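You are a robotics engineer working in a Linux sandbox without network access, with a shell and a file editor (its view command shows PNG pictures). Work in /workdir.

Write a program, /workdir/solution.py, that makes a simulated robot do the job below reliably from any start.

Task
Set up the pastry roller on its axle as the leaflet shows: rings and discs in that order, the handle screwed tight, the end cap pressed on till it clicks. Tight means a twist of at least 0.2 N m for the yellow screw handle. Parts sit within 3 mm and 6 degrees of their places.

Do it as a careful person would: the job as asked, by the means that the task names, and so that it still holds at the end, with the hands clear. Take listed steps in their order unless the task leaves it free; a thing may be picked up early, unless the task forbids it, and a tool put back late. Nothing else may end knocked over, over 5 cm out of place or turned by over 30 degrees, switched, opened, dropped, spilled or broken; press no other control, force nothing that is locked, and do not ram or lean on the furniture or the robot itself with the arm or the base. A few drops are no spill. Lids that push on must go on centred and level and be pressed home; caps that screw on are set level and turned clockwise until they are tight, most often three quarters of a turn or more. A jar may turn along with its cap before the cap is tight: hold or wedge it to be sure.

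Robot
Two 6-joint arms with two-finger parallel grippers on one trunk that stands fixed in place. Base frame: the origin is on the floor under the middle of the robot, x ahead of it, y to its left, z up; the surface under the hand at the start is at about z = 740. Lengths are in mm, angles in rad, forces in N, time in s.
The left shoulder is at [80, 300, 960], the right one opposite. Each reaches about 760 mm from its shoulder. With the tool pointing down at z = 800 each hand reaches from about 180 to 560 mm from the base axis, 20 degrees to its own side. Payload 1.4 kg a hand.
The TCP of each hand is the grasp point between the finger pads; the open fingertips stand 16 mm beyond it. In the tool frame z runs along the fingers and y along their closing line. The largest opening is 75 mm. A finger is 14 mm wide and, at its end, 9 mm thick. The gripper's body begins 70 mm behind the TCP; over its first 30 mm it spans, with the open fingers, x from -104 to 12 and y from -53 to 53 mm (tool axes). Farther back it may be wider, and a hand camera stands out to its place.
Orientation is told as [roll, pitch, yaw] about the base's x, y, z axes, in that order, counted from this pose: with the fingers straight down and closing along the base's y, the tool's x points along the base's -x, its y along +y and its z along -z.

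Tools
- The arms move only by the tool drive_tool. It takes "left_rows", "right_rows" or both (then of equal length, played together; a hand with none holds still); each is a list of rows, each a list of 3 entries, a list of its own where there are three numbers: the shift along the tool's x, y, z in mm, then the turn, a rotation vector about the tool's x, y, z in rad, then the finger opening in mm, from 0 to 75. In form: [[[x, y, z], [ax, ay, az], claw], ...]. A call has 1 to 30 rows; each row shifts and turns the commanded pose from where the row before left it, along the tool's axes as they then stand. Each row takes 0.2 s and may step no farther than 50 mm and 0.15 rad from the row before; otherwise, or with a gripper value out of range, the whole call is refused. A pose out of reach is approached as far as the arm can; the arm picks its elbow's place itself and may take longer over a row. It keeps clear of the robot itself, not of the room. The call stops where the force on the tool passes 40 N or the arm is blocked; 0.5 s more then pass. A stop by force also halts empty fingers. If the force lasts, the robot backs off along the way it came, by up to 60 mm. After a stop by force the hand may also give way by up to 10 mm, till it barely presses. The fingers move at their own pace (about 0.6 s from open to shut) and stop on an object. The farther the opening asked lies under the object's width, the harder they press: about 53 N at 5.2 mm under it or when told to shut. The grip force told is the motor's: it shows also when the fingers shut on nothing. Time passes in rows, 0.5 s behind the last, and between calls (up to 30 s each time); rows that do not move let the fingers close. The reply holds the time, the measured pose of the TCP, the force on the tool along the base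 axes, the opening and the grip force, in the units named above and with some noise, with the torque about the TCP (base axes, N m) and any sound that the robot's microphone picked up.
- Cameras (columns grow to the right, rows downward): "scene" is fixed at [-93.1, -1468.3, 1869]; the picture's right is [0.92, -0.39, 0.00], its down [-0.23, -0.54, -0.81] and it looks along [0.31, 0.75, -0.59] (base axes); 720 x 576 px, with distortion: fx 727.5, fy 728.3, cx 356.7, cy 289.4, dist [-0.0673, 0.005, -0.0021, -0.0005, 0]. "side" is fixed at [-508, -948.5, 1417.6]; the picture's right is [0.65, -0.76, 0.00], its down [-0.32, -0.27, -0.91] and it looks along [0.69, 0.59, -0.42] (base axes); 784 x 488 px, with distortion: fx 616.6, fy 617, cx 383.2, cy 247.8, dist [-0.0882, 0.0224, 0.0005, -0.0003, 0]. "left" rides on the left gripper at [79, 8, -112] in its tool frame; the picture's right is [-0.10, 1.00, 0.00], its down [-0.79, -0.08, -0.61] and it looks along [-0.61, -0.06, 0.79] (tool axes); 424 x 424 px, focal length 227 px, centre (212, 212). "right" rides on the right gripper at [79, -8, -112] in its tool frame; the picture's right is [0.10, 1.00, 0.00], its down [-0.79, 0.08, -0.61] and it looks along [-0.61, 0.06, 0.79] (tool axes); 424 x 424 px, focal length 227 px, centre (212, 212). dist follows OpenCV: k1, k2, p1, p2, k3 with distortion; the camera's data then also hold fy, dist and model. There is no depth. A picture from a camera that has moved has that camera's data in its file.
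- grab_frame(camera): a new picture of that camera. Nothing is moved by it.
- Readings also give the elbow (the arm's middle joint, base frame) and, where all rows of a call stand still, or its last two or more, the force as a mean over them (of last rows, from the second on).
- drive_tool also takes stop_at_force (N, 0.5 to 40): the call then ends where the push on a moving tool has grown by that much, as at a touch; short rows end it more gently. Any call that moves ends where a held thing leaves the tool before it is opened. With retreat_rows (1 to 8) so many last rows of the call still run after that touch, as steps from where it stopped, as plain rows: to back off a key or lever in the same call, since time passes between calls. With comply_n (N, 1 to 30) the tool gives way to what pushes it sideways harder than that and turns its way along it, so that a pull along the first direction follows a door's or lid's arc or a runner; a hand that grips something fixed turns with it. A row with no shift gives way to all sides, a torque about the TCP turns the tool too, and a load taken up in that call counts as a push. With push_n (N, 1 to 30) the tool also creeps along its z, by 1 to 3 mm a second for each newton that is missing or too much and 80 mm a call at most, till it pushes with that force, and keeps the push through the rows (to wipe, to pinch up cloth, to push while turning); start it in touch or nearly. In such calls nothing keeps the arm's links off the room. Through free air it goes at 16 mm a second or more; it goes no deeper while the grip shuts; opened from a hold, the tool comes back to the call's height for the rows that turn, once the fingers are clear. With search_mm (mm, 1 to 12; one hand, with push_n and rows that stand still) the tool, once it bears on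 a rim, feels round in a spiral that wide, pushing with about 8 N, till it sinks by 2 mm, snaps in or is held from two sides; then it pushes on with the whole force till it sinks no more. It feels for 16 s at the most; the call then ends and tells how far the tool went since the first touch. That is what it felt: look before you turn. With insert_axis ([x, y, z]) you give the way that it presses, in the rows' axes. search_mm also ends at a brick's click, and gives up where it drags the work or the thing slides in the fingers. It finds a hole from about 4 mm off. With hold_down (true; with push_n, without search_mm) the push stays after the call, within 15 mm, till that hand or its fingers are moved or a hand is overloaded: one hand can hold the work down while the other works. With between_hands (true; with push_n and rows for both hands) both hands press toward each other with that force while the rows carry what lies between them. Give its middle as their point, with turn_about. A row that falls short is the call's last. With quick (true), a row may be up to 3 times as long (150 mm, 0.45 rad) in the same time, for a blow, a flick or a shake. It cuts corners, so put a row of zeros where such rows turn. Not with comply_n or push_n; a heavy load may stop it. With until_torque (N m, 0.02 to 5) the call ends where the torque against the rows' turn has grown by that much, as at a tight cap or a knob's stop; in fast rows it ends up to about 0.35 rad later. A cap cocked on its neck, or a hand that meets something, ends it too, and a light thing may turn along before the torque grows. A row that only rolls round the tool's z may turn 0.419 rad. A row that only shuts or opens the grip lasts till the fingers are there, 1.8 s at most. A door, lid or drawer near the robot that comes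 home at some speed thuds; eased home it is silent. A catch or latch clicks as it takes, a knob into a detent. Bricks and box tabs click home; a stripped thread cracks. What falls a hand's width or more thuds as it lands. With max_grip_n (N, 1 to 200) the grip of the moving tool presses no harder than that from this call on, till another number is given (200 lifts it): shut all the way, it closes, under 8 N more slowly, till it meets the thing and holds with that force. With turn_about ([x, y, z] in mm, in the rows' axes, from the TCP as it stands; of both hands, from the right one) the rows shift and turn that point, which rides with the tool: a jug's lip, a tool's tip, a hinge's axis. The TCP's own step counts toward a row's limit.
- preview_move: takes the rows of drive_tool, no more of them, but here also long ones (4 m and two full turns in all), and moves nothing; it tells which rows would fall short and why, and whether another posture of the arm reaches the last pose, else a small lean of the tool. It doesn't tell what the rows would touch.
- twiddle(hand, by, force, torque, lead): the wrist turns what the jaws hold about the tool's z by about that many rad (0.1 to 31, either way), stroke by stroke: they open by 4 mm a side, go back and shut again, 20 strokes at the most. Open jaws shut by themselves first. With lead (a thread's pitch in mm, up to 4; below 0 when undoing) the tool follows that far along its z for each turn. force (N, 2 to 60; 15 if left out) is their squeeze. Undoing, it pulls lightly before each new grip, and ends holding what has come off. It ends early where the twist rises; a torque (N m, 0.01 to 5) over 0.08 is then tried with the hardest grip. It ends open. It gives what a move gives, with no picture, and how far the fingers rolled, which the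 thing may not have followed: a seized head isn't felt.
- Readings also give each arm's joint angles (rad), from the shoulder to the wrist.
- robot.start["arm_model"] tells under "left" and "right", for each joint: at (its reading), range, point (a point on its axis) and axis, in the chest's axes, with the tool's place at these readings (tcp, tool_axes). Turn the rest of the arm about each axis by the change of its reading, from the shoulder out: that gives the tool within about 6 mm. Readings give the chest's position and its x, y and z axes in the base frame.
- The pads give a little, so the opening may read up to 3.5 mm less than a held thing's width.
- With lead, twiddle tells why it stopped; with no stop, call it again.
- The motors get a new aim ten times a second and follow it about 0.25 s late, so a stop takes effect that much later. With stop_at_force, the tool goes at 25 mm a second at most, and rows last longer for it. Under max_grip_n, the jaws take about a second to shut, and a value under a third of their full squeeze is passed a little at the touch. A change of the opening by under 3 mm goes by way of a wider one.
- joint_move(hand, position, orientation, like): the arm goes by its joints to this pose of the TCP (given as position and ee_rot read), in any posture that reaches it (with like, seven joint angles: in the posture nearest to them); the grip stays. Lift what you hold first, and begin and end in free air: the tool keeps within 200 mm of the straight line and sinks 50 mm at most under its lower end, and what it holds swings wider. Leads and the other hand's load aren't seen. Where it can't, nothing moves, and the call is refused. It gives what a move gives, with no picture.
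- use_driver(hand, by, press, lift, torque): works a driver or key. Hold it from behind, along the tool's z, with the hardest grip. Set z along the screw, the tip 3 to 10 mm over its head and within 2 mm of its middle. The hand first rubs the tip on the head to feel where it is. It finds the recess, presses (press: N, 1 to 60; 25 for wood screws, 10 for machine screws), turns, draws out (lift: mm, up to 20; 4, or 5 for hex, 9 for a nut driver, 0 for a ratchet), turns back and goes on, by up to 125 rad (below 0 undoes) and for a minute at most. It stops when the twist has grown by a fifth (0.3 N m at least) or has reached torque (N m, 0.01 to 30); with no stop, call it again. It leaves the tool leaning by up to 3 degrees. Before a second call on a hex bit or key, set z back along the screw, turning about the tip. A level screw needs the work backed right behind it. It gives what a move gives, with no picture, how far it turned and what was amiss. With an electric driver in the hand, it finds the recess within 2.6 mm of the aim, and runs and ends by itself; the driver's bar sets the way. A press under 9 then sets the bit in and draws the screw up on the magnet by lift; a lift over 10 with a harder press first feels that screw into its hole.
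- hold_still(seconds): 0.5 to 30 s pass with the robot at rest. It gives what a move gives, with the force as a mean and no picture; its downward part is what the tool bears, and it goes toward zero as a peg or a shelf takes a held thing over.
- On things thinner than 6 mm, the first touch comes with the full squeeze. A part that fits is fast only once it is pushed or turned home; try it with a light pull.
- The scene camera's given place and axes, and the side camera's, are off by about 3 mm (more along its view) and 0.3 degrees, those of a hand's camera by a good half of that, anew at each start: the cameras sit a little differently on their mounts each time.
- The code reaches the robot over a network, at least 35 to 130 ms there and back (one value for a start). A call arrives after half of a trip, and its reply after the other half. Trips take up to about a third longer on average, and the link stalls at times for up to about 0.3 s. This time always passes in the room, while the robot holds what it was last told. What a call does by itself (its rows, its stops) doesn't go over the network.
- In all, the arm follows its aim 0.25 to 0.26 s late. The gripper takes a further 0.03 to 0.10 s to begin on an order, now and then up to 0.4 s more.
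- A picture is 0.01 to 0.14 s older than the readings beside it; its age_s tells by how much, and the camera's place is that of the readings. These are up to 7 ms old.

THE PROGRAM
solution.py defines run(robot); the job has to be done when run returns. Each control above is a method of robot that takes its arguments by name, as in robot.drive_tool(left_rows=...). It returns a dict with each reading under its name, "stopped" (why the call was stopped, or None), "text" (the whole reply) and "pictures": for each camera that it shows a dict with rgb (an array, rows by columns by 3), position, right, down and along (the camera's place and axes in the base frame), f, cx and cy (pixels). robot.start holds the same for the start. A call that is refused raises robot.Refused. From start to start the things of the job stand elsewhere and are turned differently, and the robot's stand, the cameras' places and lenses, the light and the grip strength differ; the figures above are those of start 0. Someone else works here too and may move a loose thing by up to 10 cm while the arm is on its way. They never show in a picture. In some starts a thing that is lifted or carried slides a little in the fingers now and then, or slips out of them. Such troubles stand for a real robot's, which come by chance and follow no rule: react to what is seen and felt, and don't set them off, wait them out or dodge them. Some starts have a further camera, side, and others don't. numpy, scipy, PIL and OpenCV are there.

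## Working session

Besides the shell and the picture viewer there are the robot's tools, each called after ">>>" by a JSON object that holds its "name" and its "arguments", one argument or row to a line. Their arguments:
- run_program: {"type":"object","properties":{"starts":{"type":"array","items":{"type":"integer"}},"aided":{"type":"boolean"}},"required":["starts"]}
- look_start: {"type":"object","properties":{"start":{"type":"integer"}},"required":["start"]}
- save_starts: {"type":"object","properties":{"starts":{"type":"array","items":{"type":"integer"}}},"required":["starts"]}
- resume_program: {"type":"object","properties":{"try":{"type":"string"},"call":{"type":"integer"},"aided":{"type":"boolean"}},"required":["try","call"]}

Start 0 reads:
clock: 0.0
left_position: [305.6, 300.7, 1015.7]
left_ee_rot: [-0.01, -0.002, 0.002]
left_wrist_force: [0.1, -0.3, 0.1]
left_ft_torque: [-0.03, 0.01, 0.01]
left_width: 75.0
left_gripper_force: 0.0
left_joint angles: [-0.009, 0.072, 0.0, 1.607, 1.461, 1.56, -0.009]
left_elbow: [100.1, 301.5, 1220.1]
right_position: [241.8, -354.5, 1016.3]
right_ee_rot: [0.01, 0.011, 0.009]
right_wrist_force: [-0.2, 0.5, 0.7]
right_ft_torque: [0.01, 0.02, 0.0]
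right_width: 74.9
right_gripper_force: 0.0
right_joint angles: [-0.241, -0.131, 0.0, 1.805, 1.48, 1.562, -0.25]
right_elbow: [44.1, -296.9, 1220.6]
chest position: [0.1, 0.0, 960.0]
chest axes: [[1.0, 0.0, 0.0], [0.0, 1.0, 0.0], [0.0, 0.0, 1.0]]
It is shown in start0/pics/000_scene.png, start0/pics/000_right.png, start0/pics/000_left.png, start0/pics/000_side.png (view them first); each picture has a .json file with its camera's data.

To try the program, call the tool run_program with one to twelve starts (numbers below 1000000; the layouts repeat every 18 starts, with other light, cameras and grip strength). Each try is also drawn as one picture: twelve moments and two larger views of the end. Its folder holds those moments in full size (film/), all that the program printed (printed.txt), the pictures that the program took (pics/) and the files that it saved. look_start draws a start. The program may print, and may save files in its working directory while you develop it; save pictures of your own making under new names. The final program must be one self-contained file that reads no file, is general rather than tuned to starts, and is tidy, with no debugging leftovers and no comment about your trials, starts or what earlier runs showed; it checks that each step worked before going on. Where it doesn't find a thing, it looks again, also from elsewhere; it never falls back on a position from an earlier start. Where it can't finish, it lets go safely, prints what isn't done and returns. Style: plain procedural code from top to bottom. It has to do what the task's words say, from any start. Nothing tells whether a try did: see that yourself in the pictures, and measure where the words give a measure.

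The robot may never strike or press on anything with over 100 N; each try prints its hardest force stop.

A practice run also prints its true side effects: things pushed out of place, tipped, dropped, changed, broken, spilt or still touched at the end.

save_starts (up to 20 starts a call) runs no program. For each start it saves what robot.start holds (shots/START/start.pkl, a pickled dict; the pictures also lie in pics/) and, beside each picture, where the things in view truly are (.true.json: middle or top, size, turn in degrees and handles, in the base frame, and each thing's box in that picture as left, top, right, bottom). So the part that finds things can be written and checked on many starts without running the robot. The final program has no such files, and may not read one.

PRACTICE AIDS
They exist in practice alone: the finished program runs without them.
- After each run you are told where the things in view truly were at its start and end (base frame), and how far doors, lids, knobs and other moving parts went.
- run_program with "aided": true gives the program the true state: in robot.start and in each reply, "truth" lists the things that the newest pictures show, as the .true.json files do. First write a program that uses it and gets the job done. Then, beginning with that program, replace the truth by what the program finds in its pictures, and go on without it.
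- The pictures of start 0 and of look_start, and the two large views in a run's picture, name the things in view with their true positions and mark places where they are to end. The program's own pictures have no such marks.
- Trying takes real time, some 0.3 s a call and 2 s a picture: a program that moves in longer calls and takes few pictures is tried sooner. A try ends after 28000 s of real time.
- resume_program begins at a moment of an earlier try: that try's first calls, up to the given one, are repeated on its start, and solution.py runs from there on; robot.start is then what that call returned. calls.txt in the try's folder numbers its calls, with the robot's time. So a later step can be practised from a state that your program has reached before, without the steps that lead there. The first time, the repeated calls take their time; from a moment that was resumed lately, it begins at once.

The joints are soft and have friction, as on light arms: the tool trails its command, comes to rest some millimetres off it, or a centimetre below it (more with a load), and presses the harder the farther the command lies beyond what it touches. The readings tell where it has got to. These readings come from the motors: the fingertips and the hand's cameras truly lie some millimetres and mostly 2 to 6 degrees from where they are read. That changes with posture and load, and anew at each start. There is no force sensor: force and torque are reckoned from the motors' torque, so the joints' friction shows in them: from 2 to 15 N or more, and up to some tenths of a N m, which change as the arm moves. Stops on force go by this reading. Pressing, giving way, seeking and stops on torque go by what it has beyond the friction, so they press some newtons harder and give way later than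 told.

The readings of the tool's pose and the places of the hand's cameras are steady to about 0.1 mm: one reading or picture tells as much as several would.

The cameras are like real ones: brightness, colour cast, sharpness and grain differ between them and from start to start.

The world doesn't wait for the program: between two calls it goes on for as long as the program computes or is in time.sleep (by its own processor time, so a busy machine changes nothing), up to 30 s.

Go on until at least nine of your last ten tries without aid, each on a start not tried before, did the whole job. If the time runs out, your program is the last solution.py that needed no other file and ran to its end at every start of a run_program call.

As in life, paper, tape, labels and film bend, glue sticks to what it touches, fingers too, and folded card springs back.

```bash
cd /workdir; ls -laR . | head -50; cat start0/pics/*.json; nproc; python3 -c "import cv2,scipy,numpy;print(cv2.__version__,scipy.__version__,numpy.__version__)"
```

```text
.:
total 16
drwxr-xr-x  4 agent agent 4096 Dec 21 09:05 .
drwxr-xr-x 22 root  root  4096 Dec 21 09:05 ..
drwxr-xr-x  2 agent agent 4096 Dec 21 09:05 pics
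drwxr-xr-x  3 agent agent 4096 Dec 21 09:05 start0

./pics:
total 8
drwxr-xr-x 2 agent agent 4096 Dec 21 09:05 .
drwxr-xr-x 4 agent agent 4096 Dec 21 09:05 ..

./start0:
total 12
drwxr-xr-x 3 agent agent 4096 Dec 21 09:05 .
drwxr-xr-x 4 agent agent 4096 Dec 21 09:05 ..
drwxr-xr-x 2 agent agent 4096 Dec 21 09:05 pics

./start0/pics:
total 1576
drwxr-xr-x 2 agent agent   4096 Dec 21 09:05 .
drwxr-xr-x 3 agent agent   4096 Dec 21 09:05 ..
-rw-r--r-- 1 agent agent    198 Jan  1  1970 000_left.json
-rw-r--r-- 1 agent agent 236041 Jan  1  1970 000_left.png
-rw-r--r-- 1 agent agent    196 Jan  1  1970 000_right.json
-rw-r--r-- 1 agent agent 263123 Jan  1  1970 000_right.png
-rw-r--r-- 1 agent agent    277 Jan  1  1970 000_scene.json
-rw-r--r-- 1 agent agent 571681 Jan  1  1970 000_scene.png
-rw-r--r-- 1 agent agent    276 Jan  1  1970 000_side.json
-rw-r--r-- 1 agent agent 510976 Jan  1  1970 000_side.png
{"position": [226.3, 310.2, 1127.5], "right": [0.0961, 0.9953, -0.0111], "down": [0.7863, -0.0691, 0.6139], "along": [0.6103, -0.0677, -0.7893], "f": 227.0, "cx": 212.0, "cy": 212.0, "age_s": 0.053}{"position": [164.2, -365.3, 1129.2], "right": [-0.1065, 0.9942, 0.0116], "down": [0.793, 0.0779, 0.6042], "along": [0.5998, 0.0735, -0.7968], "f": 227.0, "cx": 212.0, "cy": 212.0, "age_s": 0.045}{"position": [-93.1, -1468.3, 1869.0], "right": [0.9226, -0.3857, 0.0], "down": [-0.2258, -0.5402, -0.8106], "along": [0.3126, 0.7479, -0.5855], "f": 727.5, "cx": 356.7, "cy": 289.4, "fy": 728.3, "dist": [-0.0673, 0.005, -0.0021, -0.0005, 0], "model": "radial", "age_s": 0.036}{"position": [-508.0, -948.5, 1417.6], "right": [0.6455, -0.7638, 0.0], "down": [-0.3189, -0.2695, -0.9087], "along": [0.694, 0.5865, -0.4175], "f": 616.6, "cx": 383.2, "cy": 247.8, "fy": 617.0, "dist": [-0.0882, 0.0224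, 0.0005, -0.0003, 0], "model": "radial", "age_s": 0.049}2
4.12.0 1.16.1 2.3.5
```

View /workdir/start0/pics/000_scene.png

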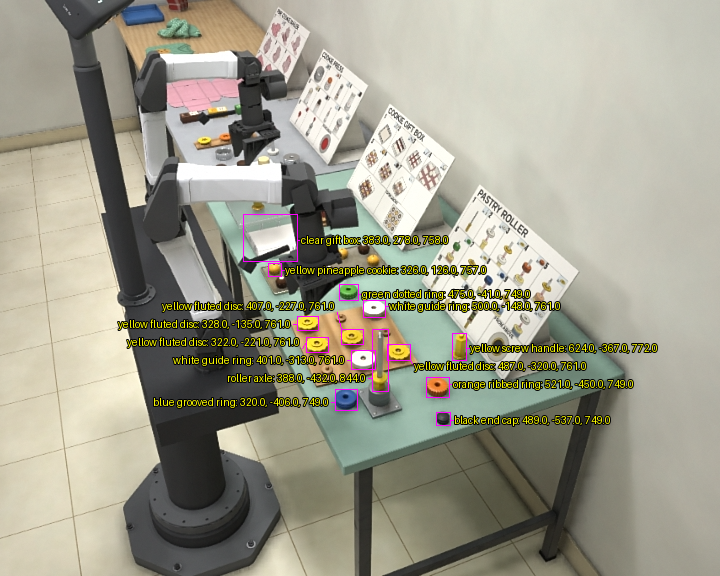

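View /workdir/start0/pics/000_right.png

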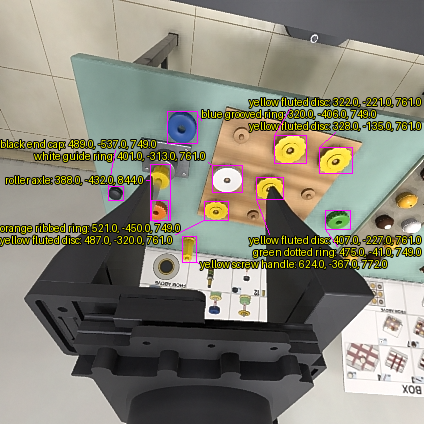

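View /workdir/start0/pics/000_left.png

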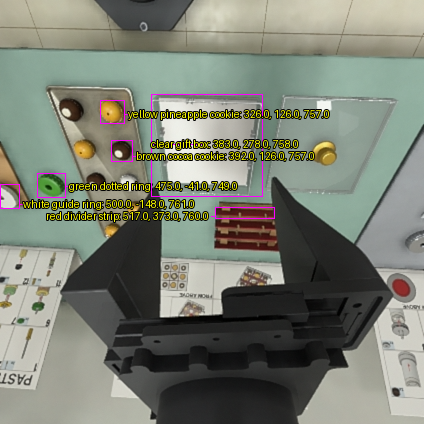

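View /workdir/start0/pics/000_side.png

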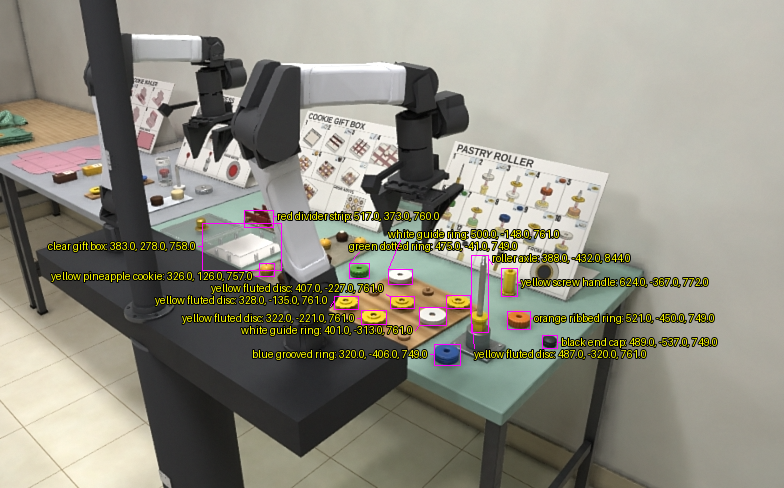

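>>> {"name": "save_starts", "arguments": {
  "starts": [0,1,2,3,4,5,6,7,8,9,10,11,12,13,14,15,16,17]
}}

```text
shots/0: start.pkl, pics/000_scene.true.json, pics/000_right.true.json, pics/000_left.true.json, pics/000_side.true.json
shots/1: start.pkl, pics/000_scene.true.json, pics/000_right.true.json, pics/000_left.true.json, pics/000_side.true.json
shots/2: start.pkl, pics/000_scene.true.json, pics/000_right.true.json, pics/000_left.true.json, pics/000_side.true.json
shots/3: start.pkl, pics/000_scene.true.json, pics/000_right.true.json, pics/000_left.true.json, pics/000_side.true.json
shots/4: start.pkl, pics/000_scene.true.json, pics/000_right.true.json, pics/000_left.true.json, pics/000_side.true.json
shots/5: start.pkl, pics/000_scene.true.json, pics/000_right.true.json, pics/000_left.true.json, pics/000_side.true.json
shots/6: start.pkl, pics/000_scene.true.json, pics/000_right.true.json, pics/000_left.true.json, pics/000_side.true.json
shots/7: start.pkl, pics/000_scene.true.json, pics/000_right.true.json, pics/000_left.true.json, pics/000_side.true.json
shots/8: start.pkl, pics/000_scene.true.json, pics/000_right.true.json, pics/000_left.true.json, pics/000_side.true.json
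shots/9: start.pkl, pics/000_scene.true.json, pics/000_right.true.json, pics/000_left.true.json, pics/000_side.true.json
shots/10: start.pkl, pics/000_scene.true.json, pics/000_right.true.json, pics/000_left.true.json, pics/000_side.true.json
shots/11: start.pkl, pics/000_scene.true.json, pics/000_right.true.json, pics/000_left.true.json, pics/000_side.true.json
shots/12: start.pkl, pics/000_scene.true.json, pics/000_right.true.json, pics/000_left.true.json, pics/000_side.true.json
shots/13: start.pkl, pics/000_scene.true.json, pics/000_right.true.json, pics/000_left.true.json, pics/000_side.true.json
shots/14: start.pkl, pics/000_scene.true.json, pics/000_right.true.json, pics/000_left.true.json, pics/000_side.true.json
shots/15: start.pkl, pics/000_scene.true.json, pics/000_right.true.json, pics/000_left.true.json, pics/000_side.true.json
shots/16: start.pkl, pics/000_scene.true.json, pics/000_right.true.json, pics/000_left.true.json, pics/000_side.true.json
shots/17: start.pkl, pics/000_scene.true.json, pics/000_right.true.json, pics/000_left.true.json, pics/000_side.true.json
```

```bash
cd /workdir; ls shots/0 shots/0/pics; cat shots/0/pics/000_scene.true.json; echo; cat shots/0/pics/000_right.true.json; python3 -c "
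import pickle
s=pickle.load(open('shots/0/start.pkl','rb'))
for k,v in s.items():
    if k=='pictures':
        for c,p in v.items(): print(c,{a:(b if a!='rgb' else b.shape) for a,b in p.items()})
    else: print(k,repr(v))
"
```

```text
shots/0:
pics
start.pkl

shots/0/pics:
000_left.json
000_left.png
000_left.true.json
000_right.json
000_right.png
000_right.true.json
000_scene.json
000_scene.png
000_scene.true.json
000_side.json
000_side.png
000_side.true.json
{"time_s": 0.0, "things": [{"name": "white guide ring", "centre": [401.0, -313.0, 761.0], "size": [56.0, 56.0, 10.0], "yaw": -94.0, "tilt": 0, "foot_top_z": [756.0, 766.0], "box": [351, 350, 375, 369]}, {"name": "yellow fluted disc", "centre": [328.0, -135.0, 761.0], "size": [53.0, 53.0, 10.0], "yaw": -94.0, "tilt": 0, "foot_top_z": [756.0, 766.0], "box": [297, 316, 318, 330]}, {"name": "orange ribbed ring", "centre": [521.0, -450.0, 749.0], "size": [48.0, 48.0, 18.0], "yaw": -167.0, "tilt": 0, "foot_top_z": [740.0, 758.0], "box": [426, 377, 449, 397]}, {"name": "yellow fluted disc", "centre": [407.0, -227.0, 761.0], "size": [53.0, 53.0, 10.0], "yaw": -94.0, "tilt": 0, "foot_top_z": [756.0, 766.0], "box": [341, 329, 363, 344]}, {"name": "green dotted ring", "centre": [475.0, -41.0, 749.0], "size": [48.0, 48.0, 18.0], "yaw": 1.0, "tilt": 0, "foot_top_z": [740.0, 758.0], "box": [339, 284, 358, 300]}, {"name": "yellow fluted disc", "centre": [487.0, -320.0, 761.0], "size": [53.0, 53.0, 10.0], "yaw": -94.0, "tilt": 0, "foot_top_z": [756.0, 766.0], "box": [387, 344, 410, 360]}, {"name": "blue grooved ring", "centre": [320.0, -406.0, 749.0], "size": [48.0, 48.0, 18.0], "yaw": 18.0, "tilt": 0, "foot_top_z": [740.0, 758.0], "box": [335, 389, 357, 410]}, {"name": "yellow fluted disc", "centre": [322.0, -221.0, 761.0], "size":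 [53.0, 53.0, 10.0], "yaw": -94.0, "tilt": 0, "foot_top_z": [756.0, 766.0], "box": [306, 337, 328, 352]}, {"name": "white guide ring", "centre": [500.0, -148.0, 761.0], "size": [56.0, 56.0, 10.0], "yaw": -94.0, "tilt": 0, "foot_top_z": [756.0, 766.0], "box": [363, 300, 385, 317]}, {"name": "yellow screw handle", "centre": [624.0, -367.0, 772.0], "size": [34.0, 34.0, 64.0], "yaw": 151.0, "tilt": 0, "foot_top_z": [740.0, 804.0], "box": [452, 333, 466, 360]}, {"name": "black end cap", "centre": [489.0, -537.0, 749.0], "size": [28.0, 28.0, 18.0], "yaw": -15.0, "tilt": 0, "foot_top_z": [740.0, 757.0], "box": [436, 412, 450, 425]}, {"name": "roller axle", "centre": [388.0, -432.0, 844.0], "size": [34.0, 34.0, 193.0], "yaw": -90.0, "tilt": 0, "foot_top_z": [748.0, 941.0], "box": [372, 329, 388, 391]}, {"name": "clear gift box", "centre": [383.0, 278.0, 758.0], "size": [162.0, 162.0, 36.0], "yaw": -90.0, "tilt": 0, "foot_top_z": [740.0, 776.0], "box": [243, 214, 297, 261]}, {"name": "yellow pineapple cookie", "centre": [326.0, 126.0, 757.0], "size": [35.0, 35.0, 26.0], "yaw": -90.0, "tilt": 0, "foot_top_z": [744.0, 770.0], "box": [268, 263, 281, 276]}, {"name": "brown cocoa cookie", "centre": [392.0, 126.0, 757.0], "size": [35.0, 35.0, 26.0], "yaw": -90.0, "tilt": 0, "foot_top_z": [744.0, 770.0]}, {"name": "red divider strip", "centre": [517.0, 373.0, 760.0], "size": [154.0, 3.0, 24.0], "yaw": -90.0, "tilt": 0, "foot_top_z": [748.0, 772.0]}]}
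{"time_s": 0.0, "things": [{"name": "white guide ring", "centre": [401.0, -313.0, 761.0], "size": [56.0, 56.0, 10.0], "yaw": -94.0, "tilt": 0, "foot_top_z": [756.0, 766.0], "box": [212, 165, 242, 192]}, {"name": "yellow fluted disc", "centre": [328.0, -135.0, 761.0], "size": [53.0, 53.0, 10.0], "yaw": -94.0, "tilt": 0, "foot_top_z": [756.0, 766.0], "box": [319, 147, 352, 173]}, {"name": "orange ribbed ring", "centre": [521.0, -450.0, 749.0], "size": [48.0, 48.0, 18.0], "yaw": -167.0, "tilt": 0, "foot_top_z": [740.0, 758.0], "box": [151, 200, 168, 220]}, {"name": "yellow fluted disc", "centre": [407.0, -227.0, 761.0], "size": [53.0, 53.0, 10.0], "yaw": -94.0, "tilt": 0, "foot_top_z": [756.0, 766.0], "box": [256, 177, 283, 199]}, {"name": "green dotted ring", "centre": [475.0, -41.0, 749.0], "size": [48.0, 48.0, 18.0], "yaw": 1.0, "tilt": 0, "foot_top_z": [740.0, 758.0], "box": [325, 210, 350, 229]}, {"name": "yellow fluted disc", "centre": [487.0, -320.0, 761.0], "size": [53.0, 53.0, 10.0], "yaw": -94.0, "tilt": 0, "foot_top_z": [756.0, 766.0], "box": [204, 201, 228, 220]}, {"name": "blue grooved ring", "centre": [320.0, -406.0, 749.0], "size": [48.0, 48.0, 18.0], "yaw": 18.0, "tilt": 0, "foot_top_z": [740.0, 758.0], "box": [167, 111, 197, 143]}, {"name": "yellow fluted disc", "centre": [322.0, -221.0, 761.0], "size": [53.0, 53.0, 10.0], "yaw": -94.0, "tilt": 0, "foot_top_z": [756.0, 766.0], "box": [274, 135, 306, 163]}, {"name": "white guide ring", "centre": [500.0, -148.0, 761.0], "size": [56.0, 56.0, 10.0], "yaw": -94.0, "tilt": 0, "foot_top_z": [756.0, 766.0]}, {"name": "yellow screw handle", "centre": [624.0, -367.0, 772.0], "size": [34.0, 34.0, 64.0], "yaw": 151.0, "tilt": 0, "foot_top_z": [740.0, 804.0], "box": [182, 236, 196, 262]}, {"name": "black end cap", "centre":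 [489.0, -537.0, 749.0], "size": [28.0, 28.0, 18.0], "yaw": -15.0, "tilt": 0, "foot_top_z": [740.0, 757.0], "box": [108, 186, 123, 200]}, {"name": "roller axle", "centre": [388.0, -432.0, 844.0], "size": [34.0, 34.0, 193.0], "yaw": -90.0, "tilt": 0, "foot_top_z": [748.0, 941.0], "box": [150, 164, 170, 220]}, {"name": "clear gift box", "centre": [383.0, 278.0, 758.0], "size": [162.0, 162.0, 36.0], "yaw": -90.0, "tilt": 0, "foot_top_z": [740.0, 776.0]}, {"name": "yellow pineapple cookie", "centre": [326.0, 126.0, 757.0], "size": [35.0, 35.0, 26.0], "yaw": -90.0, "tilt": 0, "foot_top_z": [744.0, 770.0]}, {"name": "brown cocoa cookie", "centre": [392.0, 126.0, 757.0], "size": [35.0, 35.0, 26.0], "yaw": -90.0, "tilt": 0, "foot_top_z": [744.0, 770.0]}, {"name": "red divider strip", "centre": [517.0, 373.0, 760.0], "size": [154.0, 3.0, 24.0], "yaw": -90.0, "tilt": 0, "foot_top_z": [748.0, 772.0]}]}stopped None
text 'clock: 0.0\nleft_position: [305.6, 300.7, 1015.7]\nleft_ee_rot: [-0.01, -0.002, 0.002]\nleft_wrist_force: [0.1, -0.3, 0.1]\nleft_ft_torque: [-0.03, 0.01, 0.01]\nleft_width: 75.0\nleft_gripper_force: 0.0\nleft_joint angles: [-0.009, 0.072, 0.0, 1.607, 1.461, 1.56, -0.009]\nleft_elbow: [100.1, 301.5, 1220.1]\nright_position: [241.8, -354.5, 1016.3]\nright_ee_rot: [0.01, 0.011, 0.009]\nright_wrist_force: [-0.2, 0.5, 0.7]\nright_ft_torque: [0.01, 0.02, 0.0]\nright_width: 74.9\nright_gripper_force: 0.0\nright_joint angles: [-0.241, -0.131, 0.0, 1.805, 1.48, 1.562, -0.25]\nright_elbow: [44.1, -296.9, 1220.6]\nchest position: [0.1, 0.0, 960.0]\nchest axes: [[1.0, 0.0, 0.0], [0.0, 1.0, 0.0], [0.0, 0.0, 1.0]]'
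clock 0.0
left_position [305.6, 300.7, 1015.7]
left_ee_rot [-0.01, -0.002, 0.002]
left_wrist_force [0.1, -0.3, 0.1]
left_ft_torque [-0.03, 0.01, 0.01]
left_width 75.0
left_gripper_force 0.0
left_joint angles [-0.009, 0.072, 0.0, 1.607, 1.461, 1.56, -0.009]
left_elbow [100.1, 301.5, 1220.1]
right_position [241.8, -354.5, 1016.3]
right_ee_rot [0.01, 0.011, 0.009]
right_wrist_force [-0.2, 0.5, 0.7]
right_ft_torque [0.01, 0.02, 0.0]
right_width 74.9
right_gripper_force 0.0
right_joint angles [-0.241, -0.131, 0.0, 1.805, 1.48, 1.562, -0.25]
right_elbow [44.1, -296.9, 1220.6]
chest position [0.1, 0.0, 960.0]
chest axes [[1.0, 0.0, 0.0], [0.0, 1.0, 0.0], [0.0, 0.0, 1.0]]
scene {'position': array([  -93.1, -1468.3,  1869. ]), 'right': array([ 0.9226, -0.3857,  0.    ]), 'down': array([-0.2258, -0.5402, -0.8106]), 'along': array([ 0.3126,  0.7479, -0.5855]), 'f': 727.5, 'cx': 356.7, 'cy': 289.4, 'fy': 728.3, 'dist': array([-0.0673,  0.005 , -0.0021, -0.0005,  0.    ]), 'model': 'radial', 'age_s': 0.036, 'rgb': (576, 720, 3)}
right {'position': array([ 164.2, -365.3, 1129.2]), 'right': array([-0.1065,  0.9942,  0.0116]), 'down': array([0.793 , 0.0779, 0.6042]), 'along': array([ 0.5998,  0.0735, -0.7968]), 'f': 227.0, 'cx': 212.0, 'cy': 212.0, 'age_s': 0.045, 'rgb': (424, 424, 3)}
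left {'position': array([ 226.3,  310.2, 1127.5]), 'right': array([ 0.0961,  0.9953, -0.0111]), 'down': array([ 0.7863, -0.0691,  0.6139]), 'along': array([ 0.6103, -0.0677, -0.7893]), 'f': 227.0, 'cx': 212.0, 'cy': 212.0, 'age_s': 0.053, 'rgb': (424, 424, 3)}
side {'position': array([-508. , -948.5, 1417.6]), 'right': array([ 0.6455, -0.7638,  0.    ]), 'down': array([-0.3189, -0.2695, -0.9087]), 'along': array([ 0.694 ,  0.5865, -0.4175]), 'f': 616.6, 'cx': 383.2, 'cy': 247.8, 'fy': 617.0, 'dist': array([-0.0882,  0.0224,  0.0005, -0.0003,  0.    ]), 'model': 'radial', 'age_s': 0.049, 'rgb': (488, 784, 3)}
arm_model {'left': {'at': [-0.0089, 0.07243, 0.0, 1.6078, 1.45997, 1.55963, -0.00785], 'range': [[-2.58309, 3.01942], [-1.53589, 2.05949], [0.0, 0.0], [0.03491, 3.05433], [-1.53589, 1.53589], [0.03491, 3.10669], [-2.05949, 2.05949]], 'point': [[60.0, 300.0, -40.9], [80.0, 300.2, 0.0], [80.0, 300.2, 0.0], [99.1, 300.3, 263.3], [349.2, 302.5, 296.2], [388.8, 302.9, 222.3], [349.3, 302.2, 186.9]], 'axis': [[0.0, 0.0, -1.0], [-0.0088, 1.0, 0.0], [0.0, 0.0, 0.0], [-0.0088, 1.0, 0.0], [-0.0088, 1.0, 0.0], [1.0, 0.0088, 0.0015], [-0.0016, 0.0112, 0.9999]], 'slides': [False, False, False, False, False, False, False], 'tcp': [305.5, 300.6, 55.9], 'tool_axes': [[-1.0, -0.0009, -0.0016], [-0.0009, 0.9999, -0.0112], [0.0016, -0.0112, -0.9999]]}, 'right': {'at': [-0.24138, -0.13073, 0.0, 1.8045, 1.48056, 1.56277, -0.25011], 'range': [[-2.58309, 3.01942], [-1.53589, 2.05949], [0.0, 0.0], [0.03491, 3.05433], [-1.53589, 1.53589], [0.03491, 3.10669], [-2.05949, 2.05949]], 'point': [[60.0, -300.0, -40.9], [79.4, -304.8, 0.0], [79.4, -304.8, 0.0], [46.0, -296.5, 261.7], [288.6, -356.3, 296.2], [326.1, -365.5, 221.7], [287.3, -355.7, 186.9]], 'axis': [[0.0, 0.0, 1.0], [0.239, 0.971, 0.0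], [0.0, 0.0, 0.0], [0.239, 0.971, 0.0], [0.239, 0.971, 0.0], [-0.9709, 0.239, 0.0128], [-0.0105, 0.0109, -0.9999]], 'slides': [False, False, False, False, False, False, False], 'tcp': [242.0, -354.6, 56.4], 'tool_axes': [[-0.9999, -0.0087, 0.0104], [-0.0086, 0.9999, 0.011], [-0.0105, 0.0109, -0.9999]]}}
```

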